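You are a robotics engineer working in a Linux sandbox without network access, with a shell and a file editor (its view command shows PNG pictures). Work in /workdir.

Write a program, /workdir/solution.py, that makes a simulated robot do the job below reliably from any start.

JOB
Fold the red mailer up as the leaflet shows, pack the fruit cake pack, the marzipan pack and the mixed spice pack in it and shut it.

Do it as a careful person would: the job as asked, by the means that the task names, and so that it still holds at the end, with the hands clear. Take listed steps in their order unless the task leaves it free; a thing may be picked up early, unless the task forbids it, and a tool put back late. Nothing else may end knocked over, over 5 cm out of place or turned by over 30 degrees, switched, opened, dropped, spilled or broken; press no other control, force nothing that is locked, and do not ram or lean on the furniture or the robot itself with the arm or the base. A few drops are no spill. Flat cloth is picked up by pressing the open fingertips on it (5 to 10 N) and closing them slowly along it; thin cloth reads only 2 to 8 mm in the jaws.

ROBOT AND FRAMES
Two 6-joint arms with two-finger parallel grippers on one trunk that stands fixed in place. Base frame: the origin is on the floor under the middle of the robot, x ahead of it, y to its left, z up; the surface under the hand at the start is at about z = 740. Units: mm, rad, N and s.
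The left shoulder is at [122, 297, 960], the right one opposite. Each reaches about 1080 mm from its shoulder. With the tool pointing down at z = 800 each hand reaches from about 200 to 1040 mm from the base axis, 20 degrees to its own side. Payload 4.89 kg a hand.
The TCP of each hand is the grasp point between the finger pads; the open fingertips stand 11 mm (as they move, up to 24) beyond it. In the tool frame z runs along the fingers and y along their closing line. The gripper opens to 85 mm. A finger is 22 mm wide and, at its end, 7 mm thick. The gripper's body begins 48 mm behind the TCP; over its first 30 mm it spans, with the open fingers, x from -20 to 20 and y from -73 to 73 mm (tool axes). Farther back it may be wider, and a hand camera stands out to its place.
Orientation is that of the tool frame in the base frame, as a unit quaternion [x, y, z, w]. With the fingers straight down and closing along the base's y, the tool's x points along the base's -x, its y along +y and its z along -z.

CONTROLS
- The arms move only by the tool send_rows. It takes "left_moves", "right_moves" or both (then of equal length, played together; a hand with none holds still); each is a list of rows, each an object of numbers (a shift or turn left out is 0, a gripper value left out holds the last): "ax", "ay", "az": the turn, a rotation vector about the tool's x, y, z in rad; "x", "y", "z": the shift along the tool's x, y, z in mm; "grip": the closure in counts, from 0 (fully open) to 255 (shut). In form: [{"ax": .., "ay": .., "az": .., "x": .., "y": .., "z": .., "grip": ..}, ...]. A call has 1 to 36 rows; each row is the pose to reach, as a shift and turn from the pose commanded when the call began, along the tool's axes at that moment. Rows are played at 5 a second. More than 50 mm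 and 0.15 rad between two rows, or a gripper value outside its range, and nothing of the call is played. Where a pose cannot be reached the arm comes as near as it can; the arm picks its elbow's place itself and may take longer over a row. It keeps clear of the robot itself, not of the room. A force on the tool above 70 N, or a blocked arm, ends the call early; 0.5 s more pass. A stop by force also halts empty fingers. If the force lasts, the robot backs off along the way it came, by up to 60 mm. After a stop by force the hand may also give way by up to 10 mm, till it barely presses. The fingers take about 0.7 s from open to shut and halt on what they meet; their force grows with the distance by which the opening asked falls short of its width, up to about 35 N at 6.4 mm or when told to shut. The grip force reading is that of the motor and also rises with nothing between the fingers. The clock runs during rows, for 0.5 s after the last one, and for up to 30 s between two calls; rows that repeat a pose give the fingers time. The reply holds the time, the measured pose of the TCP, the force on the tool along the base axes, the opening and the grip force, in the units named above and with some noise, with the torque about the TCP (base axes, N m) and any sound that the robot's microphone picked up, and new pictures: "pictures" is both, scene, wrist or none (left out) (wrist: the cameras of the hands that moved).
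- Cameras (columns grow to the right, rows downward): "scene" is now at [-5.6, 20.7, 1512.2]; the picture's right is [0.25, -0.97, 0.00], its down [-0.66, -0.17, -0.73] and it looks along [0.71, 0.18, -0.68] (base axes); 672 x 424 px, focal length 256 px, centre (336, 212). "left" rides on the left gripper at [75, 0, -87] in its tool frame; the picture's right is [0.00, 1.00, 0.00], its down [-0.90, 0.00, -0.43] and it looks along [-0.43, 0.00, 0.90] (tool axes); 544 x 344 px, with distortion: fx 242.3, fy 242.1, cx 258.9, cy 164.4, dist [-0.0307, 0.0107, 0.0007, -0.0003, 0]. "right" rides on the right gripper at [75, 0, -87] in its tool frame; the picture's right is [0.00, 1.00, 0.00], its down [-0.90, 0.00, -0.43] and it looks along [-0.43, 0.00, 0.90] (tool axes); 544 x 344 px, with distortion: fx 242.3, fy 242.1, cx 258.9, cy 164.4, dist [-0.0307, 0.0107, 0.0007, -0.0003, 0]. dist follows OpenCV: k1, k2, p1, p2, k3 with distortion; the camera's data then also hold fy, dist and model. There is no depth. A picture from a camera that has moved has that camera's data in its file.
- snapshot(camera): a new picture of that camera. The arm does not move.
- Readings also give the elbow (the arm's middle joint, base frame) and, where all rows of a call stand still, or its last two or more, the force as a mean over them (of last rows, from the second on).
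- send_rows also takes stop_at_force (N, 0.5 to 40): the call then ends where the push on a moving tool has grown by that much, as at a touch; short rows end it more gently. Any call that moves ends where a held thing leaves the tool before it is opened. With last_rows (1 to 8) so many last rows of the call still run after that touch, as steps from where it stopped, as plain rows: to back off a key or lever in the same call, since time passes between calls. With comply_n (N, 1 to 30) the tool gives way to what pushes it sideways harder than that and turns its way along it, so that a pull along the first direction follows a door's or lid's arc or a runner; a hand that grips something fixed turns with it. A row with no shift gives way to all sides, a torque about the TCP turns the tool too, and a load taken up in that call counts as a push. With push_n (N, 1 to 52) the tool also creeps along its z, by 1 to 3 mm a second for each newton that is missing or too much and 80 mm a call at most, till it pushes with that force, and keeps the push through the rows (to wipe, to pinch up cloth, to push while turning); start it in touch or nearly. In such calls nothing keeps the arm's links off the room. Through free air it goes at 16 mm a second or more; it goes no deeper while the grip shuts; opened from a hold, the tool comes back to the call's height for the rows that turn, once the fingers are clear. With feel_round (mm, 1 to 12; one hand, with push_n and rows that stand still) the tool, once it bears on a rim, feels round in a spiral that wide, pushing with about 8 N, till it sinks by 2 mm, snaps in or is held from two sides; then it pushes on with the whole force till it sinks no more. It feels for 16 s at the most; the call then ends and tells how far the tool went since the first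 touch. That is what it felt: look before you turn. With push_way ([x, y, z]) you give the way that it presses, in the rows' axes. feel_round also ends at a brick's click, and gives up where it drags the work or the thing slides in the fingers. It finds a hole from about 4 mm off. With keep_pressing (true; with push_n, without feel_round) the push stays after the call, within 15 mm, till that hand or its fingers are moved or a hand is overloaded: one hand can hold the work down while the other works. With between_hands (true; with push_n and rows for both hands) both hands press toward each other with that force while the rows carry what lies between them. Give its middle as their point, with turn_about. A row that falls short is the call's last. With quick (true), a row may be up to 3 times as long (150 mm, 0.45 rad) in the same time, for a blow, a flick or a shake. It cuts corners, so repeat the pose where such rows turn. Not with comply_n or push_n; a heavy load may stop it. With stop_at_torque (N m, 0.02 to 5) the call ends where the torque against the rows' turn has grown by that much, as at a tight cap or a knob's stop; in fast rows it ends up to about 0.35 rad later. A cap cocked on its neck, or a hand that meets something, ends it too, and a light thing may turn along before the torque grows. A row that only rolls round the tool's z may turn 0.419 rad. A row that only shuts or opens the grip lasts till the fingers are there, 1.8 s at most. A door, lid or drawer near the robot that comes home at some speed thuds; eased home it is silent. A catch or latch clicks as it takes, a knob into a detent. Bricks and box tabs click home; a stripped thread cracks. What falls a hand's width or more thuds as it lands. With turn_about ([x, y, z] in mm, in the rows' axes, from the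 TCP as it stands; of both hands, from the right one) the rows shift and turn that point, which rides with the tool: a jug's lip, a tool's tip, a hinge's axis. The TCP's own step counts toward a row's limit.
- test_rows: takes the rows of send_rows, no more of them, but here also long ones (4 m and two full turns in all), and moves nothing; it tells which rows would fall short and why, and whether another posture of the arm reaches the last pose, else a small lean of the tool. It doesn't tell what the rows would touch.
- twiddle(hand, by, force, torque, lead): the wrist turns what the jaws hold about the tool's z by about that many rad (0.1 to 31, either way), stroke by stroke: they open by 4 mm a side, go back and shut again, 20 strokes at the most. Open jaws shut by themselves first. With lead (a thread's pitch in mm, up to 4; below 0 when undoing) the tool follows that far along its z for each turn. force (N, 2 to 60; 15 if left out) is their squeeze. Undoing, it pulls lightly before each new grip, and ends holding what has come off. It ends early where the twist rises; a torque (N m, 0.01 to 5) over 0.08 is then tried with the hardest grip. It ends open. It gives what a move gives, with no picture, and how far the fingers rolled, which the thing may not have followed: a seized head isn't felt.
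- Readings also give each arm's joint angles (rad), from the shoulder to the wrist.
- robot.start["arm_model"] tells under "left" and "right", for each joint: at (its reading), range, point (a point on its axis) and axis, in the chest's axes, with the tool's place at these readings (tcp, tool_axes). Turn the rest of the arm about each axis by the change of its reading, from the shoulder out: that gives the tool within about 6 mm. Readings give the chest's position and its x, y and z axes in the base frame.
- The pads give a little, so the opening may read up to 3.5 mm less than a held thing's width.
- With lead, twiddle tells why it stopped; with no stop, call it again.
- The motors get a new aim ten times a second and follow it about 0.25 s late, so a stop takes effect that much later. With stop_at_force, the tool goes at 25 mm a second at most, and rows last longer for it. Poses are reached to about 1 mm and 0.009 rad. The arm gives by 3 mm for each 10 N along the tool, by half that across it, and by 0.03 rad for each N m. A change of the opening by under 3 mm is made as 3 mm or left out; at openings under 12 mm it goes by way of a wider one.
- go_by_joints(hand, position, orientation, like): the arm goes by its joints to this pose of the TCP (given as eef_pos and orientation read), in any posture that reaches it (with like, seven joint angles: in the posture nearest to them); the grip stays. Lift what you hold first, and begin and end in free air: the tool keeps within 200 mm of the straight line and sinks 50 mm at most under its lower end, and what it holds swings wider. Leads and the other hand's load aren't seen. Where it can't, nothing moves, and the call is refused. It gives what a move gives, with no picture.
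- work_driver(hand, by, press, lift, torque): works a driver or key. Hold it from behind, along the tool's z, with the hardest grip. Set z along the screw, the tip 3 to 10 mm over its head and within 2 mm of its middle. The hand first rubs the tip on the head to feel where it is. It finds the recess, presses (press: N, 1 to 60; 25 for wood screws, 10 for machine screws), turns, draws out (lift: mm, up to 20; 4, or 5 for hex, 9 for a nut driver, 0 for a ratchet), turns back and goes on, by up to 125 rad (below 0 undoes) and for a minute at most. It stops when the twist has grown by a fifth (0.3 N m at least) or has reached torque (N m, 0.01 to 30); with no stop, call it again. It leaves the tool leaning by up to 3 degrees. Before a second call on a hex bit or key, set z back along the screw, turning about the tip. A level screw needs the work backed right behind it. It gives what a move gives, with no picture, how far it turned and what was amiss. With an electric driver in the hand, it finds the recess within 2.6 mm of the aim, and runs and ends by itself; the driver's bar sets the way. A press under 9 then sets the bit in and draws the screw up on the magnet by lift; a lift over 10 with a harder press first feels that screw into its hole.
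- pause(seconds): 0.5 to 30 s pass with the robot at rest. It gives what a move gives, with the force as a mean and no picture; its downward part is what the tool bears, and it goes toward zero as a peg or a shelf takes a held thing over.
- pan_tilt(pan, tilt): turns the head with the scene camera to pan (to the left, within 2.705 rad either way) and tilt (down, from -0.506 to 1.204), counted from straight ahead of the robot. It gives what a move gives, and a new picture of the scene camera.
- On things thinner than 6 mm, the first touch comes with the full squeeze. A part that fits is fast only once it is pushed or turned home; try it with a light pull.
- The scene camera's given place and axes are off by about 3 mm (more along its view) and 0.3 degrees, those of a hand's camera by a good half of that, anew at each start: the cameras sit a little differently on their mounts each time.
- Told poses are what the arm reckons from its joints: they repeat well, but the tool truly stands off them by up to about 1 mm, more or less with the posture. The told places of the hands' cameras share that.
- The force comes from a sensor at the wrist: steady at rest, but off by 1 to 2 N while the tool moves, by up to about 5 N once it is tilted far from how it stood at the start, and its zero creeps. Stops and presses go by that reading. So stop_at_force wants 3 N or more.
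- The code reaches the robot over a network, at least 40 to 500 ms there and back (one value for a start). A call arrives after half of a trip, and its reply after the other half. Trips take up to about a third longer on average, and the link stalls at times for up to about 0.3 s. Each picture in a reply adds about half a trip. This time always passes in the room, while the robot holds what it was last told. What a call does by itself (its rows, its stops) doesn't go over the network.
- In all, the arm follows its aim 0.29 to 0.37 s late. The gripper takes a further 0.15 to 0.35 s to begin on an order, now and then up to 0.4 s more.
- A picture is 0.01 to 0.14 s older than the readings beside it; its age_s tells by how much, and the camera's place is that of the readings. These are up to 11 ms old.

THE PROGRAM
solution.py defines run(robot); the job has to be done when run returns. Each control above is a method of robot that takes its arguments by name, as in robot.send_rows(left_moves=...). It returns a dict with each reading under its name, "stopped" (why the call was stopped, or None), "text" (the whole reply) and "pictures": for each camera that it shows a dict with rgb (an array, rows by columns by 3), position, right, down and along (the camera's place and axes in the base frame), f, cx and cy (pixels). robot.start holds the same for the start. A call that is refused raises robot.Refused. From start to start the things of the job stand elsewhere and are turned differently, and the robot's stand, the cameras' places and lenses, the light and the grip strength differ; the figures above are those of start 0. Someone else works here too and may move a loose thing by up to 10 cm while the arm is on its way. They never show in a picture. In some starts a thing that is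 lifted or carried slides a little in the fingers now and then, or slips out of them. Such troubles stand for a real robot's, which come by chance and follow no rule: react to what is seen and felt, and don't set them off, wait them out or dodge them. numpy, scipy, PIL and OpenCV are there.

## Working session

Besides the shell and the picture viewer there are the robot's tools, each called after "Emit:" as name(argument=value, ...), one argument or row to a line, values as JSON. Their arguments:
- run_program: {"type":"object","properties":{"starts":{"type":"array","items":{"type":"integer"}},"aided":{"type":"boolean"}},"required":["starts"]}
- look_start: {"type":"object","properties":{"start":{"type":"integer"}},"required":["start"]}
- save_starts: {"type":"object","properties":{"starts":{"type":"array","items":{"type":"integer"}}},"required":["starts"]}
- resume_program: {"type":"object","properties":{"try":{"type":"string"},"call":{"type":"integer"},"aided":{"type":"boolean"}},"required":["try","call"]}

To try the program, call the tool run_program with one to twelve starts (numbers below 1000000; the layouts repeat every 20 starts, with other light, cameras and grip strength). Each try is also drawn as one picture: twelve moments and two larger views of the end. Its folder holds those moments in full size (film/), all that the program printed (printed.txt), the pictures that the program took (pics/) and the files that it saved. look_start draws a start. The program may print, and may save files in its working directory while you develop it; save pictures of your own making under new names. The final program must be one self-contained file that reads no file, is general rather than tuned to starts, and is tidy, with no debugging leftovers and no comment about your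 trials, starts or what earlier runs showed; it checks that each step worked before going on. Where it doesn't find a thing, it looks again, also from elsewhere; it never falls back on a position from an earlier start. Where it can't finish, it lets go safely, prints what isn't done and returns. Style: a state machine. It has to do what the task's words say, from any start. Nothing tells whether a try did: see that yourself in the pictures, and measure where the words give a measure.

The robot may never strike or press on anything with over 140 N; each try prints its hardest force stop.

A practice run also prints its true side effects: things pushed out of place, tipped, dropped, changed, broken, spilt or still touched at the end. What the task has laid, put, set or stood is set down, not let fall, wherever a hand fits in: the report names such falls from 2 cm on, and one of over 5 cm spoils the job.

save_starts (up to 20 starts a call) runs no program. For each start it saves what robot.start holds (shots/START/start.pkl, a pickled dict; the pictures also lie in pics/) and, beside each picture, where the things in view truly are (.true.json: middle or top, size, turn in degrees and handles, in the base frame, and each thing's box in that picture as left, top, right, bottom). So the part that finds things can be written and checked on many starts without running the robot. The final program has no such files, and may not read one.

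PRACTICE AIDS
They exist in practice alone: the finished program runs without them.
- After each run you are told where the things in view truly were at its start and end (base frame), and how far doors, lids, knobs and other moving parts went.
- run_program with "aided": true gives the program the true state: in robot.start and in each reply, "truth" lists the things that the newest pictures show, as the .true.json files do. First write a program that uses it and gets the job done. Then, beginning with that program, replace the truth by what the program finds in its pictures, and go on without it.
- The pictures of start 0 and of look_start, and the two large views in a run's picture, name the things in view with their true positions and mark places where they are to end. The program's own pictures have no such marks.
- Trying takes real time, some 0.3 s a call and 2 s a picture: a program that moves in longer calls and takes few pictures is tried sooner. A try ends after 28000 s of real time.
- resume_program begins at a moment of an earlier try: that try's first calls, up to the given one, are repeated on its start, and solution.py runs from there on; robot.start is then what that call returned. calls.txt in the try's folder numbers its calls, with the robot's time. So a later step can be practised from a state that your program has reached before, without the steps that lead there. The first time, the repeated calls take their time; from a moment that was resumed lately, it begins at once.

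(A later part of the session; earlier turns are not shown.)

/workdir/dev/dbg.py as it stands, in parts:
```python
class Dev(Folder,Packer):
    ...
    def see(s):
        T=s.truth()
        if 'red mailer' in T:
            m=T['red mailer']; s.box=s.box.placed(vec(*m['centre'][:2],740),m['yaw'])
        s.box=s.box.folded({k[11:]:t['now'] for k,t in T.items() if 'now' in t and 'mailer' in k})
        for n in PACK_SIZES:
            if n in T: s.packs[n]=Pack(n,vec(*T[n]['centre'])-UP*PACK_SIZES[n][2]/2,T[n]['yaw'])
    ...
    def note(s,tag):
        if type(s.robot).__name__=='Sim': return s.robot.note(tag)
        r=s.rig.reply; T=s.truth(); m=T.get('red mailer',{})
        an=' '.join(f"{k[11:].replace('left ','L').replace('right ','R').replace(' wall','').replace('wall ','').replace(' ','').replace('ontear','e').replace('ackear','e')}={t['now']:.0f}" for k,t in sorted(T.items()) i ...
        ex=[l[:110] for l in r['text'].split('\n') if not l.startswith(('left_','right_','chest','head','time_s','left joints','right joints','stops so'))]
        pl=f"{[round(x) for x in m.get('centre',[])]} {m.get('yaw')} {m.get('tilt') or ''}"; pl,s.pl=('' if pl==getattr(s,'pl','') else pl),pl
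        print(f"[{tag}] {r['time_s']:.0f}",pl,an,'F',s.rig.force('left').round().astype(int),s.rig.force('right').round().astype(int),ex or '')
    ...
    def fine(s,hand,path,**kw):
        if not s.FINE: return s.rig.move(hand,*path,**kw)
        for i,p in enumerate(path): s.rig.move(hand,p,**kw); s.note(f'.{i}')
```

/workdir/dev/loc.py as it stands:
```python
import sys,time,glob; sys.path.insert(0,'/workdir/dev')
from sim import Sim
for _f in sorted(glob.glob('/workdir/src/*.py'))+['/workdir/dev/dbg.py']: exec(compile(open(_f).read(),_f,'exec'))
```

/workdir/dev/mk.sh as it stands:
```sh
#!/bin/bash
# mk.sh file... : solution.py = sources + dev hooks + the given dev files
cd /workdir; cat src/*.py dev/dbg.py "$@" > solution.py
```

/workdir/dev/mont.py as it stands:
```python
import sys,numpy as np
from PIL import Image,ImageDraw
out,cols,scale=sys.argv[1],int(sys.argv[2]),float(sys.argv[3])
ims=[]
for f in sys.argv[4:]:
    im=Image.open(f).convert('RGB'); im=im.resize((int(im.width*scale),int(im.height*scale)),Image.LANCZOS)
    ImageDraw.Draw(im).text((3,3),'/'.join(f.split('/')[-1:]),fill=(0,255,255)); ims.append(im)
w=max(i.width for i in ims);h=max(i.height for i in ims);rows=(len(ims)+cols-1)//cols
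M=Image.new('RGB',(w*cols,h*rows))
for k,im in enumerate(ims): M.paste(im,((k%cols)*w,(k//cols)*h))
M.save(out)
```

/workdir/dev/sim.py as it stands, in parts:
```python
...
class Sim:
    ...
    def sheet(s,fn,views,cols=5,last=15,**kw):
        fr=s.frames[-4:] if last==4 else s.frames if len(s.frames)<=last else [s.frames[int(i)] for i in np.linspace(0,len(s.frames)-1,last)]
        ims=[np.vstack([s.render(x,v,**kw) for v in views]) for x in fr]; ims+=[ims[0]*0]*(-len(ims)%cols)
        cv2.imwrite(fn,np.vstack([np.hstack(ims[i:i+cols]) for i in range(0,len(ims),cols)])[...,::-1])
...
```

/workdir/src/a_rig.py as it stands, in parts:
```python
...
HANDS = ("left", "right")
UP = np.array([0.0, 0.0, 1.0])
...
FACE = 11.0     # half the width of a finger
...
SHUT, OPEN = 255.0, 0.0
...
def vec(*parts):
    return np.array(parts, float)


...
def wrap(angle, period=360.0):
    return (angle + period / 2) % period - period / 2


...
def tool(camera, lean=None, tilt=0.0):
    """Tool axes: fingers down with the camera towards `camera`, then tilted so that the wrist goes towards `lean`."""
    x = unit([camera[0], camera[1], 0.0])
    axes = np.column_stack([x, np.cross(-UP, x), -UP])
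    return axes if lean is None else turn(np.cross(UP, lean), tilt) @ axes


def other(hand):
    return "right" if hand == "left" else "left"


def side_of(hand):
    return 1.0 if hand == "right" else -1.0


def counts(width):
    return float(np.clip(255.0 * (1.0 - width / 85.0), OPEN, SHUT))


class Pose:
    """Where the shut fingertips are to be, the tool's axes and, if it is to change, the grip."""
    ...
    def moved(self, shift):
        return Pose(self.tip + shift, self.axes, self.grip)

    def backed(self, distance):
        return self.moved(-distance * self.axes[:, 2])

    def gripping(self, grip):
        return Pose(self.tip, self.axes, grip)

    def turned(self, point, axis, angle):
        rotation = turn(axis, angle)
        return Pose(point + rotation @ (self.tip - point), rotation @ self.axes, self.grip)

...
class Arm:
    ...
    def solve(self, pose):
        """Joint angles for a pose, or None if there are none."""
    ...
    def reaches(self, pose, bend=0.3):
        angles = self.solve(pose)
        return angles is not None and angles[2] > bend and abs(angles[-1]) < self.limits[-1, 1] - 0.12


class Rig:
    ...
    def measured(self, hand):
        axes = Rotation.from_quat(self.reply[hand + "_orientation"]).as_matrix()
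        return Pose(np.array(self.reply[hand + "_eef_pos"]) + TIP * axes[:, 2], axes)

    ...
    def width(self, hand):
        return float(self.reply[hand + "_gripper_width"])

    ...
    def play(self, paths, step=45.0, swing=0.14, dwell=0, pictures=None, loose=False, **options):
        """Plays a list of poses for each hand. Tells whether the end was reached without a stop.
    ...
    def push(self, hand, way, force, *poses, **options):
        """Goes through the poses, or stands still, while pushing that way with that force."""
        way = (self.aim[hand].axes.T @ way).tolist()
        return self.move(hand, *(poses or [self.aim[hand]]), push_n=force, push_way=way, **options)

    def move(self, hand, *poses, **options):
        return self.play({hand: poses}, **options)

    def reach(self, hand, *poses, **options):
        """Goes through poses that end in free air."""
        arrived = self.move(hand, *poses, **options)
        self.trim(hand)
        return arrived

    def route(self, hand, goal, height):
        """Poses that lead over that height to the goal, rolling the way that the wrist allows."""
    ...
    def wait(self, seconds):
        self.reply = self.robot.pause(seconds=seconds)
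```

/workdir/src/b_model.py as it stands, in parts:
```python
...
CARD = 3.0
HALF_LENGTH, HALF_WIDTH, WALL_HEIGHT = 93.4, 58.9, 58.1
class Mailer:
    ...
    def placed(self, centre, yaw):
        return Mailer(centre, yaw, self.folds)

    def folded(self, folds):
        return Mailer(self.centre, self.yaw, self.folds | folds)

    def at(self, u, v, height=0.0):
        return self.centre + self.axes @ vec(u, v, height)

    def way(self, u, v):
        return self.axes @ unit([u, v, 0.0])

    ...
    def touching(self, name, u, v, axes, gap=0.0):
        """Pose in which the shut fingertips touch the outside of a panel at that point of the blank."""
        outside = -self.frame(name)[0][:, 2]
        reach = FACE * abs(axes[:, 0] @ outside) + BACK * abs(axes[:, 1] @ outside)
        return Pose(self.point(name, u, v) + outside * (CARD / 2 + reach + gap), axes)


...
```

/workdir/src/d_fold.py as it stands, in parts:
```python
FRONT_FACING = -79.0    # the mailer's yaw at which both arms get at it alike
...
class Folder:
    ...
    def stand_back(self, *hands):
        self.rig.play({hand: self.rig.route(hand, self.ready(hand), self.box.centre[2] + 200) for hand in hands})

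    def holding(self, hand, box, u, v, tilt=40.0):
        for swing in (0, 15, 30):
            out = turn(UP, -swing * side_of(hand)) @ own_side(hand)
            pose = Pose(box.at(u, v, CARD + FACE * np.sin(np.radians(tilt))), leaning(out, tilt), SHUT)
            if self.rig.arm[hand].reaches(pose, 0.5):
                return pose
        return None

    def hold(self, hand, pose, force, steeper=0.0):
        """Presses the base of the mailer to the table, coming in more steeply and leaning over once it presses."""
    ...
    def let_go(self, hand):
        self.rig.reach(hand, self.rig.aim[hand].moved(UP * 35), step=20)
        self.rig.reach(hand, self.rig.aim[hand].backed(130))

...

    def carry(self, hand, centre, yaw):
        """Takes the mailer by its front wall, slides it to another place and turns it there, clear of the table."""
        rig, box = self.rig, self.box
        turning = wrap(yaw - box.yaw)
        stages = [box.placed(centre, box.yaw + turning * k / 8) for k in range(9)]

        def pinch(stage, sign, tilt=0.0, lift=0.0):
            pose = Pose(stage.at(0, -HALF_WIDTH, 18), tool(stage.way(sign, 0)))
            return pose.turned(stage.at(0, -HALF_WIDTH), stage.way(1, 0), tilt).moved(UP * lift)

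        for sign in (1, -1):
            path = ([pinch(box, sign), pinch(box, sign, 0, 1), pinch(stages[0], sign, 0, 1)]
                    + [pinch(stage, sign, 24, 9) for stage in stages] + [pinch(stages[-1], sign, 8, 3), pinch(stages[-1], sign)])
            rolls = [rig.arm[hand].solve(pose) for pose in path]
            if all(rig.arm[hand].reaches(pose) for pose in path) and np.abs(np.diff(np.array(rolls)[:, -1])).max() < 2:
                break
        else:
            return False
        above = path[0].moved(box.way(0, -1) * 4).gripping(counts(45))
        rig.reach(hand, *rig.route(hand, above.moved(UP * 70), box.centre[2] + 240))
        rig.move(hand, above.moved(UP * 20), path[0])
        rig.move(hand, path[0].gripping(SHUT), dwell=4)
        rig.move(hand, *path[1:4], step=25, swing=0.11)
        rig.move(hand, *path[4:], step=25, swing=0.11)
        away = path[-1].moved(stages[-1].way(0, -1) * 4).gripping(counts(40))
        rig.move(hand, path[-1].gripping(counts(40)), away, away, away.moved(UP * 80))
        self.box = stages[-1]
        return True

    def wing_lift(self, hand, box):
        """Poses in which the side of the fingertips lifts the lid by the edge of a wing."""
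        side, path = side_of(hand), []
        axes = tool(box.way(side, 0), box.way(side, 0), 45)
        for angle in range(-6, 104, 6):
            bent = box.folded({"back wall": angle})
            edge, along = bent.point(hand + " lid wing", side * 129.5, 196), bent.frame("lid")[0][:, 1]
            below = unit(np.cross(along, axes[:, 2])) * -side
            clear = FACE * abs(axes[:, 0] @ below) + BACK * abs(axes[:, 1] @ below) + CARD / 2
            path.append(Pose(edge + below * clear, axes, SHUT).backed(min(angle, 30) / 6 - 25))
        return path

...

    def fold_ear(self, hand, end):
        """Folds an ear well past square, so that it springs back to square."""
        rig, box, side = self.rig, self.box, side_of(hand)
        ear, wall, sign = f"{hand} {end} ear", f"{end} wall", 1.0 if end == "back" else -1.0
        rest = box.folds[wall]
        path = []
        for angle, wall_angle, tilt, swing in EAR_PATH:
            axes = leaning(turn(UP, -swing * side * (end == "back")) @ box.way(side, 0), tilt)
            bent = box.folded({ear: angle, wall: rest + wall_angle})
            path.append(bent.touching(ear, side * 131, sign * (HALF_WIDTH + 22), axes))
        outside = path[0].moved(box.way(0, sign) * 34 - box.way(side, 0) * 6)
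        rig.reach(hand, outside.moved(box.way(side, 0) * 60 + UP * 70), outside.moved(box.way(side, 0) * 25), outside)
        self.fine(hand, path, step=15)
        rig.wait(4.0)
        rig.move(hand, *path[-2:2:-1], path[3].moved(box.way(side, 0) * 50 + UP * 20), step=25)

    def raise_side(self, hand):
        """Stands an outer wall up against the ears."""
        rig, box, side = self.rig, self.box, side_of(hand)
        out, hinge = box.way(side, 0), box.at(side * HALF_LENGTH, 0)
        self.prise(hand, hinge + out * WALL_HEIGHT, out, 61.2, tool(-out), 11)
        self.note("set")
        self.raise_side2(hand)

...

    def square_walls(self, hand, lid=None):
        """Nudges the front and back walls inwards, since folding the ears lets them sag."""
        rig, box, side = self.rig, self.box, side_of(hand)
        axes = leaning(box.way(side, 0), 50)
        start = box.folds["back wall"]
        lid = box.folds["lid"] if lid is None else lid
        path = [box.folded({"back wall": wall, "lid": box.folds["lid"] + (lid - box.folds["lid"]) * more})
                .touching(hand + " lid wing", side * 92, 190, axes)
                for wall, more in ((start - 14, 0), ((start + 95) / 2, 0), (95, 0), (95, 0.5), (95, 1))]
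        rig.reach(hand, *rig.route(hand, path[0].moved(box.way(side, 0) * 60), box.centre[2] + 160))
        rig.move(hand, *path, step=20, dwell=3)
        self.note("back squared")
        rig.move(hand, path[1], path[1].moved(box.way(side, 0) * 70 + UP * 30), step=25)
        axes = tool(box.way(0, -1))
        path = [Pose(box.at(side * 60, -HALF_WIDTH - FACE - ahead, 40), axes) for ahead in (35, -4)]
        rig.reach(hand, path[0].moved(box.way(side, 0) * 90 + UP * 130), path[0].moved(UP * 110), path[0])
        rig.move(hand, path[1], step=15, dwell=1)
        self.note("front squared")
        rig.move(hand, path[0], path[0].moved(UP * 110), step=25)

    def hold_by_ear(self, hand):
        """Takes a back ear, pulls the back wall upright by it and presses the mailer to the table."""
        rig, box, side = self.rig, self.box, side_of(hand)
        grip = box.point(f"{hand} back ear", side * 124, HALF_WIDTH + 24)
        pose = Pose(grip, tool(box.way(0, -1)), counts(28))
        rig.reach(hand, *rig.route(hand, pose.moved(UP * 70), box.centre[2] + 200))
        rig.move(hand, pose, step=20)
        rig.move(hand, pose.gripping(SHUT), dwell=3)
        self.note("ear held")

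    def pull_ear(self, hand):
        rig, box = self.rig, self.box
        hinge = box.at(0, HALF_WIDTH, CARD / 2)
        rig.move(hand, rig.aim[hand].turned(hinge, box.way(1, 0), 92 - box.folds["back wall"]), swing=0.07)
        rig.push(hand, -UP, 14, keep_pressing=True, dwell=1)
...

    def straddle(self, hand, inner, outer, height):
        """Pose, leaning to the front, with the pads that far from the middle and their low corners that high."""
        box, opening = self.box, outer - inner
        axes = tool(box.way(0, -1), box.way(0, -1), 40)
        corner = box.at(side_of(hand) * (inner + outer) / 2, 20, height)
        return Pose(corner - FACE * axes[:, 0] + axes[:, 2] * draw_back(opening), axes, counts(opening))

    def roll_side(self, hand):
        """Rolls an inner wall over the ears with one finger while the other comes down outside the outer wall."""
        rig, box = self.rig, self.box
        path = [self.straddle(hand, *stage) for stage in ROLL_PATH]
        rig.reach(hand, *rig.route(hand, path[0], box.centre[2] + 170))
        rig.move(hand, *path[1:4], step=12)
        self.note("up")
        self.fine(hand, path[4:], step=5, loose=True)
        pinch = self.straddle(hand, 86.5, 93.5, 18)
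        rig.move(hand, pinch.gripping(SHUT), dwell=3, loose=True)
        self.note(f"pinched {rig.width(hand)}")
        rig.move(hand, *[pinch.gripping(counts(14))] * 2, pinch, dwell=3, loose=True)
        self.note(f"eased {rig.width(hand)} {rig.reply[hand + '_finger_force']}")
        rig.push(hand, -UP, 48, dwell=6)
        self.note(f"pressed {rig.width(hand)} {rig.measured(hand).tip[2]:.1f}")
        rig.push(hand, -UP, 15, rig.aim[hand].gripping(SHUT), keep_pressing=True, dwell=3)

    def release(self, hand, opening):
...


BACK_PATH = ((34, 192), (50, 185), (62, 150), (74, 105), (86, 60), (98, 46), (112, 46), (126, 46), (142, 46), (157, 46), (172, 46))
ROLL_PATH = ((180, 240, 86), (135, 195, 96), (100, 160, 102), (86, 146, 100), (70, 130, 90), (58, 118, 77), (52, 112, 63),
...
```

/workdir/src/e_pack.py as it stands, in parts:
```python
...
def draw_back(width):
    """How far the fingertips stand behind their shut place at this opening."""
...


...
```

```bash
cd /workdir
python - <<'E'
s=open('src/d_fold.py').read()
a=s.index('    def carry(self'); b=s.index('    def fold_ear(')
s=s[:a]+'''    def carry(self, hand, centre, yaw):
        """Takes the mailer by its front wall and sets it down elsewhere, turned. The fingers stay shut on the wall."""
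        rig, box = self.rig, self.box
        turning = wrap(yaw - box.yaw)
        stages = [box.placed(centre, box.yaw + turning * k / 8) for k in range(9)]

        def pinch(stage, sign, tilt=0.0, lift=0.0):
            pose = Pose(stage.at(0, -HALF_WIDTH, 18), tool(stage.way(sign, 0)))
            return pose.turned(stage.at(0, -HALF_WIDTH), stage.way(1, 0), tilt).moved(UP * lift)

        for sign in (1, -1):
            path = ([pinch(box, sign), pinch(box, sign, 0, 1), pinch(stages[0], sign, 0, 1)]
                    + [pinch(stage, sign, 24, 9) for stage in stages] + [pinch(stages[-1], sign, 8, 3), pinch(stages[-1], sign)])
            rolls = [rig.arm[hand].solve(pose) for pose in path]
            if all(rig.arm[hand].reaches(pose) for pose in path) and np.abs(np.diff(np.array(rolls)[:, -1])).max() < 2:
                break
        else:
            return False
        above = path[0].moved(box.way(0, -1) * 4).gripping(counts(45))
        rig.reach(hand, *rig.route(hand, above.moved(UP * 70), box.centre[2] + 240))
        rig.move(hand, above.moved(UP * 20), path[0])
        rig.move(hand, path[0].gripping(SHUT), dwell=4)
        rig.move(hand, *path[1:4], step=25, swing=0.11)
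        rig.move(hand, *path[4:], step=25, swing=0.11)
        self.box = stages[-1]
        return True

    def leave_front_wall(self, hand):
        rig = self.rig
        away = rig.aim[hand].moved(self.box.way(0, -1) * 4).gripping(counts(40))
        rig.move(hand, rig.aim[hand].gripping(counts(40)), away, away, away.moved(UP * 80), loose=True)

    def crease_back_wall(self, hand):
        """Pins the back wall while the other hand, which has the front wall, lifts the base against it."""
        rig, box, lifter = self.rig, self.box, other(hand)
        out, across = box.way(0, 1), box.way(1, 0)
        front, back = (box.at(0, v, CARD / 2) for v in (-HALF_WIDTH, HALF_WIDTH))
        pin = Pose(box.at(0, 104, CARD + FACE * np.sin(np.radians(50))), tool(out, out, 50), SHUT)
        rig.reach(hand, *rig.route(hand, pin.backed(130).moved(UP * 20), box.centre[2] + 150))
        self.hold(hand, pin, 30)
        start = rig.aim[lifter]
        path = [start.turned(front, across, angle * 0.65).turned(back, across, -angle) for angle in range(0, 85, 7)]
        self.fine(lifter, path, step=20)
        rig.wait(4.0)
        self.note("lifted")
        rig.move(lifter, *path[-2:6:-1], step=25)
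        self.let_go(hand)
        rig.reach(hand, rig.aim[hand].moved(out * 110))
        rig.move(lifter, *path[6::-1], step=25)
        self.note("set down")
        self.leave_front_wall(lifter)

    def fold_back_wall(self, hand):
        """Presses the back wall over from behind, beginning at the lid."""
        rig, box = self.rig, self.box
        out = box.way(0, 1)
        self.hold(other(hand), self.holding(other(hand), box, 0, -3, 31), 35)
        axes = tool(out, out, 50)
        path = [box.folded({"back wall": angle, "lid": 0.0}).touching("back wall", 0, HALF_WIDTH + radius, axes)
                for angle, radius in BACK_PATH]
        rig.reach(hand, Pose(box.at(0, 290, 70), axes))
        self.fine(hand, path, step=12)
        rig.wait(4.0)
        self.note("over")
        rig.reach(hand, *path[-2:-6:-1], path[-5].moved(out * 45), path[-5].moved(out * 150 + UP * 40), step=25)
        self.let_go(other(hand))

'''+s[b:]
s=s.replace('''(126, 46), (142, 46), (157, 46), (172, 46))''','''(126, 46), (140, 46), (153, 46))''').replace('BACK_PATH = ((34, 192), (50, 185),','BACK_PATH = ((26, 180), (48, 172),')
a=s.index('    def square_walls('); b=s.index('    def hold_by_ear(')
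s=s[:a]+'''    def tap_front_wall(self, hand):
        """Nudges the front wall inwards, since folding the ears lets it sag."""
        rig, box, side = self.rig, self.box, side_of(hand)
        axes = tool(box.way(0, -1), box.way(0, -1), 40)
        path = [Pose(box.at(side * 55, -HALF_WIDTH - ahead, 45) + FACE * axes[:, 0], axes, SHUT) for ahead in (35, -4)]
        rig.reach(hand, *rig.route(hand, path[0], box.centre[2] + 150))
        rig.move(hand, path[1], step=15, dwell=2)
        self.note("front squared")
        rig.move(hand, path[0], step=25)

'''+s[b:]
open('src/d_fold.py','w').write(s)
E
cat > dev/t4.py <<'E'
exec(open('dev/loc.py').read())
s=Sim(9,(690,160),165,rest={'front wall':86}); j=Dev(s); j.see(); j.note('a'); s.frames=[]
j.carry('left',j.box.centre,165); j.note('c'); j.FINE=0
j.crease_back_wall('right'); j.see(); j.note('x'); j.FINE=1; j.fold_back_wall('right'); j.note('end')
s.sheet('v1.png',[(1,0,-.1)],cols=5,last=15,scale=.6,W=360,H=260,centre=(0,80,130))
E
python dev/t4.py | cut -c1-260; cat dev/e16.py dev/e17.py dev/e18.py
```

```text
[a] t=0.0 [690.0, 160.0, 741.5] 165.0 tilt0 front=86 |  | Fmax 0 elbow 9.00  
[c] t=10.7 [689.9, 160.0, 742.4] 165.0 tilt1 front=89 | l_pad>frontwall:34 l_link2>frontwall:12 | Fmax 8 elbow 1.38  
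[lifted] t=24.0 [677.6, 111.7, 798.9] 164.7 tilt79 front=42 back=79 | l_pad>frontwall:37 r_pad>backwall:9 | Fmax 35 elbow 1.36  
[set down] t=30.5 [691.1, 159.7, 741.5] 165.0 tilt0 front=90 back=38 | l_pad>frontwall:34 r_pad>backwall:7 | Fmax 29 elbow 1.39  
[x] t=32.0 [691.1, 159.7, 741.6] 165.0 tilt0 front=86 back=38 | l_pad>frontwall:8 | Fmax 3 elbow 1.56  
[.0] t=40.6 [690.8, 161.1, 741.0] 164.9 tilt0 front=86 back=38 | l_pad>base:15 | Fmax 42 elbow 1.53  
[.1] t=42.3 [690.7, 161.2, 741.0] 164.8 tilt0 front=86 back=47 | l_pad>base:15 | Fmax 40 elbow 1.94  
[.2] t=43.6 [690.6, 161.1, 741.2] 164.6 tilt0 front=86 back=59 lid=4 | l_pad>base:10 r_pad>lid:5 r_pad>tuckflap:1 | Fmax 40 elbow 1.84  
[.3] t=45.1 [690.6, 161.2, 741.2] 164.6 tilt0 front=86 back=70 lid=6 | r_pad>lid:1 l_pad>base:9 | Fmax 36 elbow 1.75  
[.4] t=46.4 [690.6, 161.4, 741.2] 164.6 tilt0 front=86 back=83 lid=2 | r_pad>lid:2 l_pad>base:9 | Fmax 35 elbow 1.68  
[.5] t=47.3 [690.7, 161.5, 741.3] 164.7 tilt0 front=86 back=94 | r_pad>lid:3 l_pad>base:8 r_pad>backwall:2 | Fmax 32 elbow 1.65  
[.6] t=48.2 [690.7, 161.6, 741.3] 164.7 tilt0 front=86 back=107 lid=-8 | r_pad>backwall:4 l_pad>base:8 l_cam>lid:1 | Fmax 32 elbow 1.61  
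[.7] t=49.1 [690.7, 161.7, 741.2] 164.7 tilt0 front=86 back=119 lid=-26 | r_pad>backwall:6 l_pad>base:16 l_cam>lid:2 l_cam>tuckflap:2 | Fmax 35 elbow 1.58  
[.8] t=49.8 [690.7, 161.8, 741.2] 164.7 tilt0 front=86 back=130 lid=-41 | r_pad>backwall:5 l_pad>base:15 l_cam>tuckflap:2 | Fmax 32 elbow 1.55  
[.9] t=50.5 [690.7, 161.9, 741.2] 164.7 tilt0 front=86 back=139 lid=-52 | r_pad>backwall:8 l_pad>base:16 l_cam>tuckflap:2 l_cam>lid:1 | Fmax 32 elbow 1.53  
[over] t=54.5 [690.8, 162.3, 741.2] 164.7 tilt0 front=86 back=139 lid=-52 | l_pad>base:9 l_cam>lid:1 l_cam>tuckflap:1 r_pad>backwall:8 | Fmax 37 elbow 9.00  
[end] t=59.2 [690.8, 162.3, 741.6] 164.7 tilt0 front=86 back=76 lid=-25 | r_pad>backwall:8 l_pad>base:15 l_cam>tuckflap:2 r_plug>lid:0 | Fmax 36 elbow 1.55  
def run(robot):
    j=Dev(robot); rig=j.rig
    j.fold_front_wall(); rig.move('right',Pose((520,-250,1000),leaning(vec(0,-1,0),30))); j.see(); j.note('front')
    if j.box.folds['front wall']<70: return
    W=vec(690,160,740)
    print(j.carry('left',W,165)); j.see(); j.stand_back('left','right'); j.see(); j.note('moved')
    j.fold_back_wall('right'); j.see(); j.stand_back('right'); j.see(); j.note('back')
    if j.box.folds['back wall']<70: return
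    print(j.carry('left',W,FRONT_FACING)); j.see(); j.stand_back('left','right'); j.see(); j.note('moved')
def run(robot):
    j=Dev(robot); rig=j.rig
    j.box=j.box.folded({'front wall':86,'back wall':76})
    j.hold('left',j.holding('left',j.box,-25,0),20)
    j.fold_ear('right','back'); j.note('e'); j.see(); j.fold_ear('right','front'); j.note('e'); j.let_go('left')
    j.hold('right',j.holding('right',j.box,25,0,35),25); j.see()
    j.fold_ear('left','back'); j.note('e'); j.fold_ear('left','front'); j.see(); j.note('ears')
    j.raise_side('left'); j.let_go('right');j.note('x'); j.see()
    j.hold('left',j.holding('left',j.box,-25,0,35),25)
    j.raise_side('right'); j.note('x'); j.see()
    j.let_go('left'); j.stand_back('left','right'); j.note('x')
    rig.play({h:[rig.aim[h]] for h in HANDS},pictures='both')
def run(robot):
    j=Dev(robot); rig=j.rig; W=vec(690,160,740)
    j.fold_back_wall('right'); j.see(); j.stand_back('right'); j.see(); j.note('back')
    if j.box.folds['back wall']<80: return
    print(j.carry('left',W,FRONT_FACING)); j.see(); j.stand_back('left','right'); j.see(); j.note('moved')
    j.hold('left',j.holding('left',j.box,-22,-3),20)
    j.fold_ear('right','back'); j.see(); j.fold_ear('right','front'); j.let_go('left')
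    j.hold('right',j.holding('right',j.box,22,-3,35),25); j.see()
    j.fold_ear('left','back'); j.fold_ear('left','front'); j.see(); j.note('ears')
    j.raise_side('left'); j.let_go('right'); j.see()
    j.hold('left',j.holding('left',j.box,-22,-3,35),25)
    j.raise_side('right'); j.note('x'); j.see()
    j.square_walls('right'); j.see(); j.note('x'); j.FINE=True
    j.roll_side('right'); j.note('x')
    rig.play({h:[rig.aim[h]] for h in HANDS},pictures='both')
```

View /workdir/v1.png

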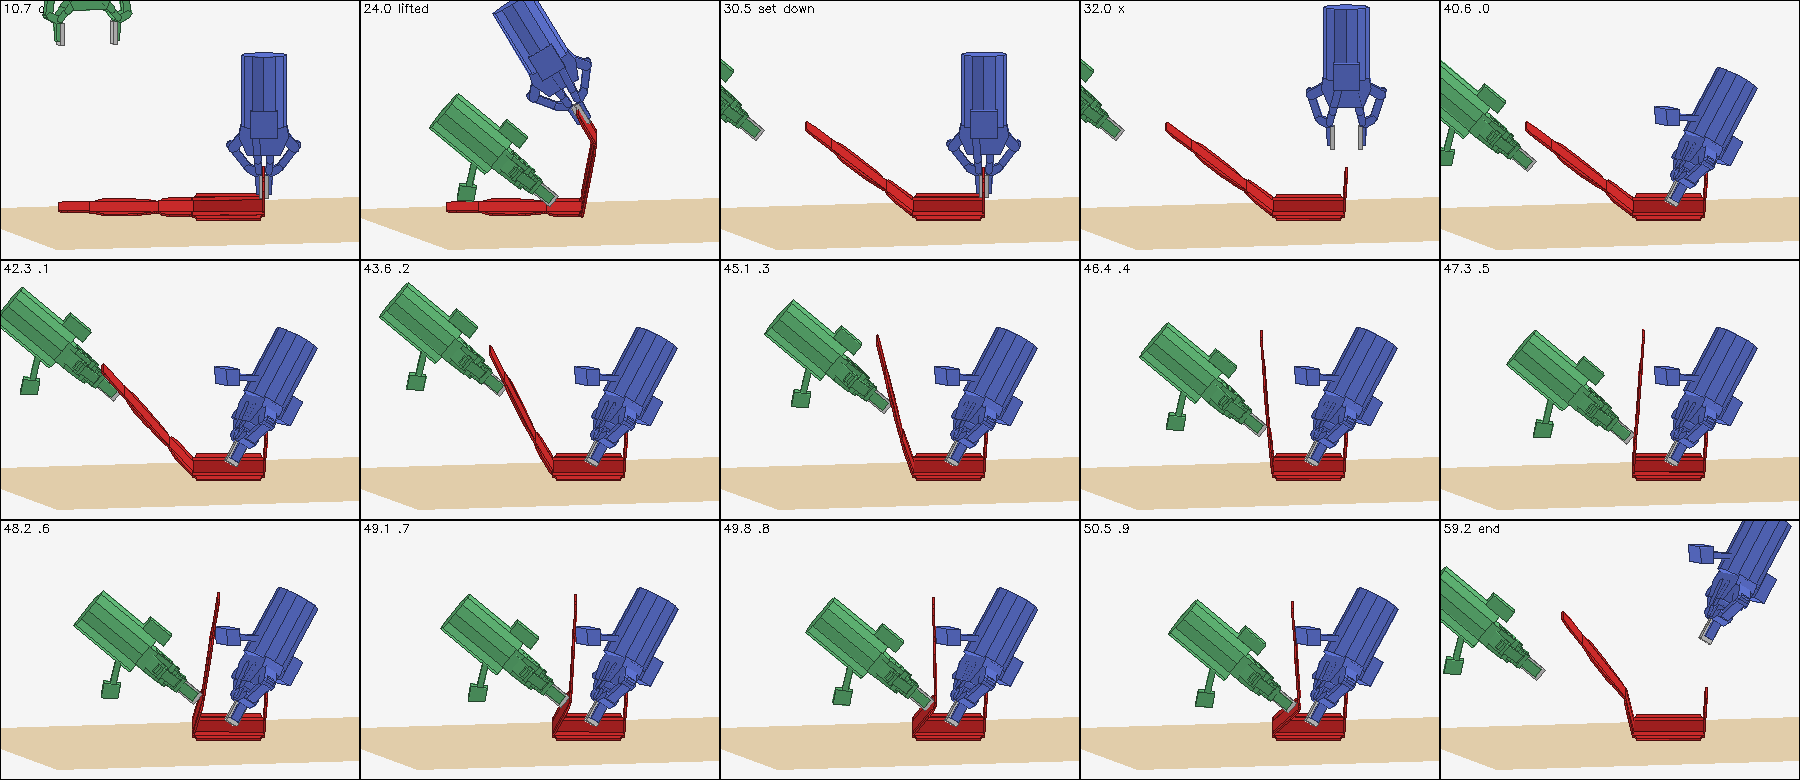

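```bash
cd /workdir; cat > dev/e25.py <<'E'
def run(robot):
    j=Dev(robot); rig=j.rig; W=vec(690,160,740)
    j.box=j.box.placed(W,165); j.stand_back('left'); j.see(); j.note('0')
    j.carry('left',W,165); j.see(); j.crease_back_wall('right'); j.see(); j.note('creased')
    if j.box.folds['back wall']<30: return
    j.fold_back_wall('right'); j.see(); j.stand_back('right'); j.see(); j.note('back')
    if j.box.folds['back wall']<70: return
    print(j.carry('left',W,FRONT_FACING)); j.leave_front_wall('left'); j.see(); j.stand_back('left','right'); j.see(); j.note('moved')
    j.hold('left',j.holding('left',j.box,-22,-3),20)
    j.fold_ear('right','back'); j.see(); j.fold_ear('right','front'); j.let_go('left')
    j.hold('right',j.holding('right',j.box,22,-3,35),25); j.see()
    j.fold_ear('left','back'); j.fold_ear('left','front'); j.see(); j.note('ears')
    j.raise_side('left'); j.let_go('right'); j.see()
    j.hold('left',j.holding('left',j.box,-22,-3,35),25)
    j.raise_side('right'); j.note('x'); j.see()
    j.let_go('left'); j.see(); j.note('free')
    j.hold_by_ear('left'); j.pull_ear('left'); j.see(); j.tap_front_wall('right'); j.see(); j.note('tapped')
    j.roll_side('right'); j.note('x')
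    j.release('left',28); j.see(); j.note('rel')
    j.roll_side('left'); j.note('x'); j.release('left',36); j.release('right',36)
    j.stand_back('left','right'); j.note('x')
    rig.play({h:[rig.aim[h]] for h in HANDS},pictures='both')
E
dev/mk.sh dev/e25.py
```

```text
(no output)
```

Emit:
resume_program(
  try="runs/027_start9",
  call=45,
  aided=true,
)

```text
start 9: the program ran to its end; ended at 407 s after 118 calls; force stops 0; side effects: gift box right side is still touched; gift box right inner is still touched; picture: runs/041_start9/film.png
truly, at the start (base frame, mm): red mailer middle [774.0, 333.0, 741.0], turned 180.0 degrees; fruit cake pack middle [796.0, 608.0, 755.0], turned 11.0 degrees; red mailer inside top [774.0, 329.0, 743.0], turned 180.0 degrees; marzipan pack middle [631.0, 66.0, 749.0], turned 81.0 degrees; mixed spice pack middle [733.0, 4.0, 750.0], turned 159.0 degrees; red mailer right front ear middle [658.0, 420.0, 741.0], turned to -0.0 degrees (shut 90.0, open 0.0); red mailer right inner wall middle [587.0, 333.0, 741.0], turned to -0.0 degrees (shut 90.0, open 0.0); red mailer right wall top middle [619.0, 333.0, 741.0], turned to -0.0 degrees (shut 90.0, open 0.0); red mailer right lid wing middle [669.0, 157.0, 741.0], turned to 0.0 degrees (shut 90.0, open 0.0); red mailer right outer wall middle [651.0, 333.0, 741.0], turned to -0.0 degrees (shut 90.0, open 0.0); red mailer tuck flap middle [772.0, 75.0, 741.0], turned to -0.0 degrees (shut 90.0, open 0.0); red mailer lid middle [773.0, 158.0, 741.0], turned to -0.0 degrees (shut 90.0, open 0.0); red mailer right back ear middle [657.0, 246.0, 741.0], turned to 0.0 degrees (shut 90.0, open 0.0); red mailer front wall middle [774.0, 420.0, 741.0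], turned to 0.0 degrees (shut 90.0, open 0.0)
truly, at the end (base frame, mm): red mailer middle [816.0, 16.0, 984.0], turned -169.0 degrees; fruit cake pack middle [796.0, 608.0, 755.0], turned 11.0 degrees; red mailer inside top [816.0, 14.0, 980.0], turned -169.0 degrees; marzipan pack middle [650.0, -189.0, 749.0], turned 0.0 degrees; mixed spice pack middle [650.0, -259.0, 750.0], turned -180.0 degrees; red mailer right wall top middle [738.0, -59.0, 992.0], turned to 59.4 degrees (shut 90.0, open 0.0); red mailer right inner wall middle [736.0, -33.0, 988.0], turned to 120.1 degrees (shut 90.0, open 0.0); red mailer right outer wall middle [729.0, -30.0, 988.0], turned to 90.5 degrees (shut 90.0, open 0.0); red mailer right front ear middle [732.0, -24.0, 1021.0], turned to 90.0 degrees (shut 90.0, open 0.0); red mailer right lid wing middle [737.0, -123.0, 917.0], turned to 0.1 degrees (shut 90.0, open 0.0); red mailer back wall middle [823.0, -21.0, 930.0], turned to 91.2 degrees (shut 90.0, open 0.0); red mailer front wall middle [819.0, -4.0, 1048.0], turned to 88.0 degrees (shut 90.0, open 0.0); red mailer lid middle [838.0, -103.0, 918.0], turned to -26.2 degrees (shut 90.0, open 0.0); red mailer left inner wall middle [906.0, 2.0, 988.0], turned to 94.6 degrees (shut 90.0, open 0.0); red mailer tuck flap middle [853.0, -180.0, 894.0], turned to -0.0 degrees (shut 90.0, open 0.0); red mailer left lid wing middle [940.0, -85.0, 918.0], turned to 0.6 degrees (shut 90.0, open 0.0)
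truly, parts that move: red mailer right front ear turns from 90 (shut) to 0 (open) degrees: -0 at the start, -19.4 to 157.4 on the way, 90 at the end; red mailer right inner wall turns from 90 (shut) to 0 (open) degrees: -0 at the start, -0 to 124.5 on the way, 120.1 at the end; red mailer right wall top turns from 90 (shut) to 0 (open) degrees: -0 at the start, -0 to 69 on the way, 59.4 at the end; red mailer right lid wing turns from 90 (shut) to 0 (open) degrees: 0 at the start, 0 to 0.1 on the way, 0.1 at the end; red mailer right outer wall turns from 90 (shut) to 0 (open) degrees: -0 at the start, -0.1 to 97.7 on the way, 90.5 at the end; red mailer tuck flap turns from 90 (shut) to 0 (open) degrees: -0 at the start, -0 to -0 on the way, -0 at the end; red mailer lid turns from 90 (shut) to 0 (open) degrees: -0 at the start, -53.4 to 1.5 on the way, -26.2 at the end; red mailer right back ear turns from 90 (shut) to 0 (open) degrees: 0 at the start, -12.1 to 157.9 on the way, 90 at the end
[0] 112 [690, 160, 742] 165.0  front=86 Rfre=-19 F [0 2 0] [0 2 2] 
[lifted] 143 [676, 109, 800] 166.0 83 back=83 front=36 Lfre=-19 F [ 4  1 -1] [-5  3 30] 
[set down] 151 [690, 159, 741] 165.0  back=38 front=90 F [0 0 4] [-1  3  2] 
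[creased] 153 [690, 159, 742] 165.0  front=77 F [0 0 0] [-1  3  2] 
[over] 173 [691, 160, 741] 165.0  back=140 Lbe=-12 lid=-53 Rbe=-12 F [-6  2 33] [ -6 -10  14] 
[back] 186 [691, 160, 742] 165.0  back=74 lid=-27 Rbe=-1 F [0 1 0] [-1  2  1] 
True
[moved] 208 [691, 159, 741] -79.0  Lbe=-1 F [-1  1 -1] [-1  2  2] 
[ears] 269 [692, 160, 741] -79.0  back=63 front=64 Lbe=93 Lfre=94 Rbe=91 Rfre=91 F [-1  2 -1] [-4  2 25] 
[set] 284 [693, 159, 741] -79.0  Linner=20 F [0 0 0] [-5  0 25] 
[set] 318 [693, 160, 741] -79.0  Louter=50 Rinner=21 F [-6  4 27] [0 0 1] 
[x] 332 [694, 160, 741] -79.0  Router=53 F [-5  3 26] [0 2 1] 
[free] 334 [693, 160, 741] -79.0   F [-1  2 -1] [-1  2  1] 
[ear held] 342 [695, 158, 742] -79.0  Lbe=90 F [0 0 0] [-1  2  2] 
[ear pulled] 345 [697, 158, 742] -77.0  back=92 Louter=47 F [-5  2 20] [-1  2  2] 
[front squared] 352 [700, 158, 742] -76.0  front=92 F [-1  3 13] [-4 -1  2] 
[tapped] 353  front=78 F [-1  3 14] [0 2 2] 
[up] 358 [699, 158, 742] -77.0  Rinner=26 Router=90 Rtop=3 F [-1  2 13] [0 1 2] 
[pinched 18.9] 364 [699, 157, 741] -77.0  Lbe=88 Rinner=124 Rtop=39 F [-1  3 15] [-4  7 13] 
[eased 13.1 12.1] 368 [699, 158, 742] -77.0  Rtop=49 F [-2  4 15] [ 0 -4  2] 
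[pressed 11.5 756.7] 370 [699, 158, 741] -76.0  Rinner=122 Rtop=55 F [ 1  4 13] [-4 -9 44] 
[x] 372  Rtop=58 F [-2  4 14] [ 1 -8 14] 
[rel] 375 [696, 161, 742] -75.0  Lbe=91 Rinner=119 Rtop=60 F [-1  1 -1] [2 3 9] 
[up] 380 [697, 161, 742] -75.0  Linner=32 Louter=85 Ltop=6 F [-2  2 -1] [ 2  2 17] 
[pinched 9.3] 388 [696, 161, 741] -76.0  Lfre=90 Linner=111 Louter=90 Ltop=69 Rinner=117 Rtop=62 F [-3  0  2] [ 0  2 14] 
[eased 9.3 3.8] 391 [697, 161, 742] -76.0   F [-1  1 -2] [ 1  2 13] 
[pressed 9.6 751.4] 393 [696, 161, 741] -76.0  Linner=96 Ltop=85 F [-5  2 44] [ 2  5 15] ['heard: click, click']
[x] 395  Linner=94 Ltop=87 Rinner=115 Rtop=65 F [-1  2 16] [ 0  3 13] 
[x] 406 [816, 15, 984] -169.0 82 front=88 Ltop=85 Rinner=120 Rtop=59 F [-1  2 -1] [0 2 1]
```

```bash
cd /workdir; ls runs/041_start9/pics; tail -32 runs/041_start9/calls.txt | tr '\n' ';'; python dev/mont.py v1.png 2 1.5 runs/041_start9/pics/*right.png runs/041_start9/pics/*scene.png
```

```text
207_left.json
207_left.png
207_right.json
207_right.png
207_scene.json
207_scene.png
132 334.2 s send_rows;133 338.3 s send_rows;134 339.8 s send_rows;135 341.9 s send_rows;136 344.1 s send_rows;137 345.2 s send_rows;138 349.8 s send_rows;139 351.5 s send_rows;140 352.6 s send_rows;141 355.3 s send_rows;142 357.9 s send_rows;143 363.0 s send_rows;144 364.5 s send_rows;145 367.8 s send_rows;146 369.9 s send_rows;147 371.7 s send_rows;148 373.2 s send_rows;149 375.2 s send_rows;150 377.2 s send_rows;151 379.7 s send_rows;152 384.9 s send_rows;153 386.6 s send_rows;154 388.1 s send_rows;155 391.0 s send_rows;156 393.1 s send_rows;157 395.2 s send_rows;158 396.7 s send_rows;159 398.0 s send_rows;160 399.5 s send_rows;161 400.8 s send_rows;162 406.1 s send_rows;163 407.0 s send_rows;
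```

View /workdir/v1.png

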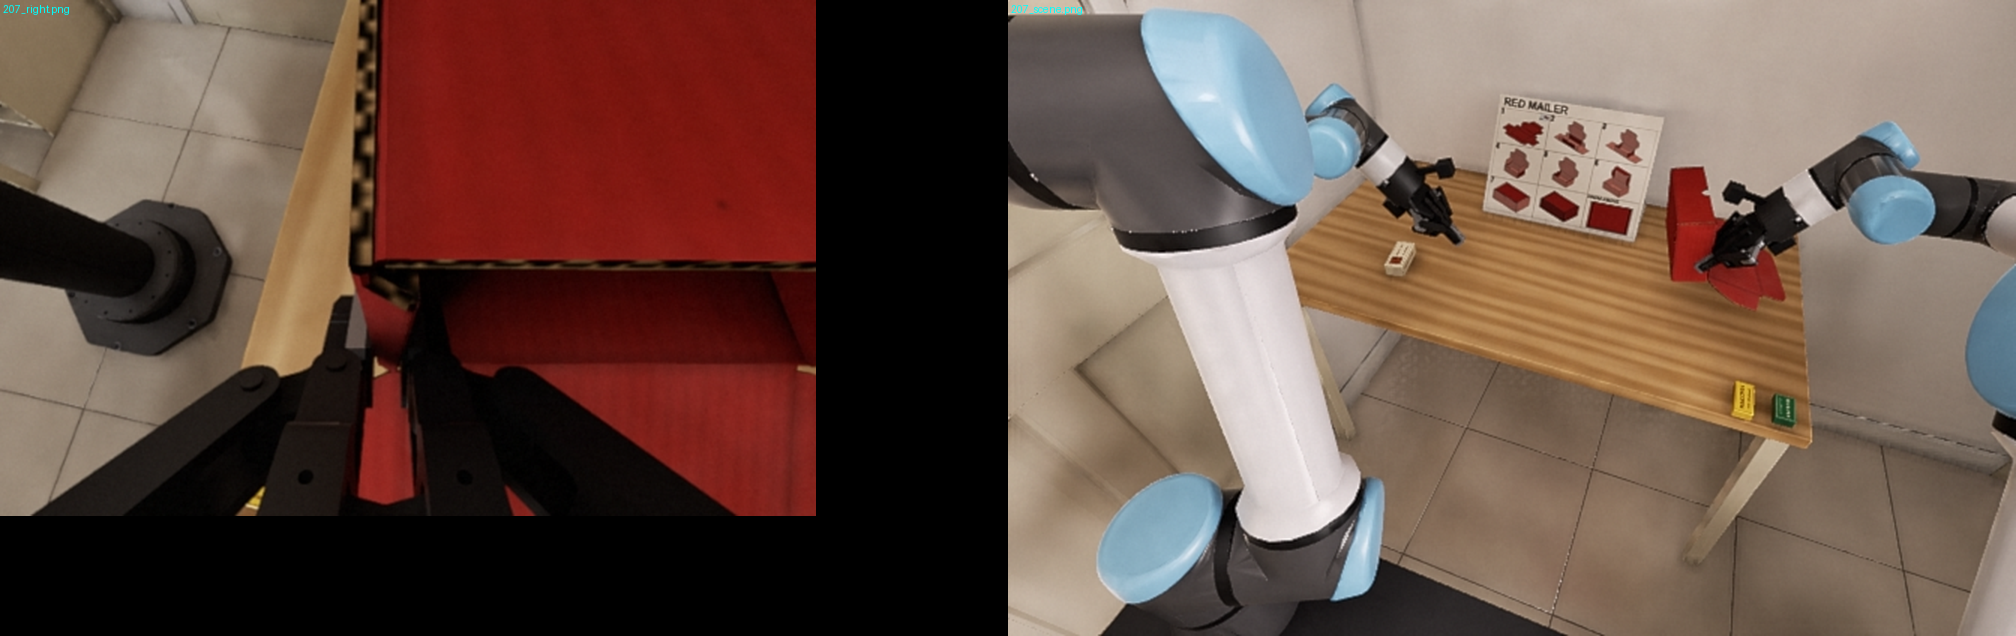

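```bash
cd /workdir
python - <<'E'
s=open('src/d_fold.py').read()
a=s.index('    def tap_front_wall('); b=s.index('    def straddle(')
s=s[:a]+'''    def square_walls(self, hand):
        """Bears on both ears of one side and draws them together, which stands the front and back walls up."""
        rig, box, side = self.rig, self.box, side_of(hand)
        pose = Pose(box.at(side * 88, 0, 66 - draw_back(76)), tool(box.way(-side, 0)), counts(76))
        rig.reach(hand, *rig.route(hand, pose.moved(UP * 25), box.centre[2] + 200), pose)
        rig.push(hand, -UP, 10, dwell=2)
        for opening in (62, 48, 34, 22):
            rig.push(hand, -UP, 16, rig.aim[hand].gripping(counts(opening)), dwell=3, keep_pressing=opening == 22, loose=True)
            self.note(f"drawn {rig.width(hand)} {rig.measured(hand).tip[2]:.1f}")

'''+s[b:]
s=s.replace('''        rig.move(hand, pinch.gripping(SHUT), dwell=3, loose=True)
''','''        self.note("rolled")
        rig.move(hand, pinch.gripping(SHUT), dwell=7, loose=True)
''')
open('src/d_fold.py','w').write(s)
E
cat > dev/t5.py <<'E'
exec(open('dev/loc.py').read())
rest={'front wall':64,'back wall':63,'lid':-27}
for h in HANDS: rest|={h+' front ear':93,h+' back ear':93,h+' outer wall':50,h+' inner wall':21}
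s=Sim(9,(692,160),-79,rest=rest); j=Dev(s); j.stand_back('left','right'); j.see(); j.note('a'); s.frames=[]
j.square_walls('left'); j.see(); 
j.roll_side('right'); j.note('x')
s.sheet('v1.png',[(0,1,-.3),(1,0,-.2)],cols=5,last=10,scale=.65,W=320,H=220,centre=(0,0,100))
E
python dev/t5.py | cut -c1-300
cat > dev/e26.py <<'E'
def run(robot):
    j=Dev(robot); rig=j.rig; j.see(); j.note('free')
    j.square_walls('left'); j.see()
    j.roll_side('right'); j.note('x')
    rig.reach('left',rig.aim['left'].moved(UP*80)); j.see(); j.note('rel')
    j.roll_side('left'); j.note('x'); j.release('left',50); j.release('right',50)
    j.stand_back('left','right'); j.note('x')
    rig.play({h:[rig.aim[h]] for h in HANDS},pictures='both')
E
dev/mk.sh dev/e26.py
```

```text
[a] t=3.7 [692.0, 160.0, 741.6] -79.0 tilt0 front=64 back=59 lid=-28 Rfrontear=93 Rbackear=93 Router=49 Rinner=21 Lfrontear=93 Lbackear=93 Louter=49 Linner=21 |  | Fmax 0 elbow 1.26  
[drawn 62.2 794.0] t=9.3 [693.6, 159.6, 741.2] -78.3 tilt0 front=66 back=67 lid=-28 Rfrontear=93 Rbackear=93 Router=49 Rinner=21 Lfrontear=92 Lbackear=93 Louter=49 Linner=21 | l_pad>Lbackear:12 l_pad>Lfrontear:7 | Fmax 17 elbow 1.57  
[drawn 47.9 794.1] t=10.6 [693.6, 159.6, 741.2] -78.4 tilt0 front=73 back=74 lid=-28 Rfrontear=93 Rbackear=93 Router=49 Rinner=21 Lfrontear=92 Lbackear=93 Louter=49 Linner=21 | l_pad>Lfrontear:8 l_pad>Lbackear:8 | Fmax 15 elbow 1.72  
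[drawn 33.6 791.8] t=11.9 [693.6, 159.6, 741.2] -78.3 tilt0 front=80 back=81 lid=-28 Rfrontear=93 Rbackear=93 Router=49 Rinner=21 Lfrontear=92 Lbackear=92 Louter=49 Linner=21 | l_pad>Lfrontear:7 l_pad>Lbackear:7 | Fmax 14 elbow 1.72  
[drawn 21.3 787.9] t=13.2 [693.6, 159.6, 741.2] -78.3 tilt0 front=87 back=88 lid=-28 Rfrontear=93 Rbackear=93 Router=49 Rinner=21 Lfrontear=92 Lbackear=92 Louter=49 Linner=21 | l_pad>Lfrontear:8 l_pad>Lbackear:8 | Fmax 14 elbow 1.72  
[up] t=19.6 [693.6, 166.4, 741.2] -79.6 tilt0 front=61 back=88 lid=-28 Rfrontear=93 Rbackear=93 Router=82 Rtop=6 Rinner=29 Lfrontear=97 Lbackear=100 Louter=49 Linner=21 | l_pad>Lfrontear:13 l_pad>Lbackear:19 r_back>Rinnerwall:2 l_back>Lfrontear:3 | Fmax 26 elbow 1.25  
[rolled] t=24.5 [691.7, 159.3, 741.5] -80.0 tilt0 front=64 back=72 lid=-28 Rfrontear=89 Rbackear=89 Router=89 Rtop=45 Rinner=121 Lfrontear=82 Lbackear=81 Louter=49 Linner=21 | r_back>Rinnerwall:1 l_back>Lfrontear:3 l_pad>Lbackear:11 r_pad>Rinnerwall:11 l_pad>Lfrontear:0 l_back>Lbackear:0 r_pad>Route
[pinched 7.6] t=26.6 [691.3, 161.0, 743.9] -79.8 tilt1 front=64 back=70 lid=-28 Rfrontear=114 Rbackear=90 Router=87 Rtop=92 Rinner=91 Lfrontear=85 Lbackear=83 Louter=49 Linner=21 | r_pad>Routerwall:43 r_pad>Rinnerwall:29 l_pad>Lfrontear:0 l_back>Lfrontear:1 l_pad>Lbackear:4 l_back>Lbackear:1 r_pad>R
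[eased 8.4 0] t=28.3 [690.1, 160.3, 745.3] -79.7 tilt2 front=63 back=67 lid=-28 Rfrontear=117 Rbackear=90 Router=88 Rtop=92 Rinner=91 Lfrontear=93 Lbackear=84 Louter=49 Linner=21 | r_pad>Routerwall:34 r_pad>Rinnerwall:16 l_back>Lfrontear:0 l_back>Lbackear:1 l_pad>Lbackear:3 | Fmax 5 elbow 1.49  {'ri
[pressed 9.0 752.0] t=31.4 [689.5, 163.0, 740.7] -79.0 tilt0 front=60 back=60 lid=-28 Rfrontear=99 Rbackear=90 Router=85 Rtop=94 Rinner=90 Lfrontear=93 Lbackear=93 Louter=50 Linner=21 | r_pad>Routerwall:12 r_pad>Rinnerwall:15 r_pad>Rbackear:19 r_palm>Rwalltop:48 r_palm>Rfrontear:1 r_link>Rfrontear:1
[x] t=32.7 [690.3, 163.2, 741.7] -79.1 tilt1 front=61 back=59 lid=-28 Rfrontear=99 Rbackear=89 Router=85 Rtop=94 Rinner=91 Lfrontear=93 Lbackear=93 Louter=49 Linner=21 | r_palm>Rfrontear:1 r_link>Rfrontear:1 r_pad>Rbackear:31 r_palm>Routerwall:5 r_pad>Routerwall:40 r_palm>Rwalltop:45 r_palm>Rinnerwa
```

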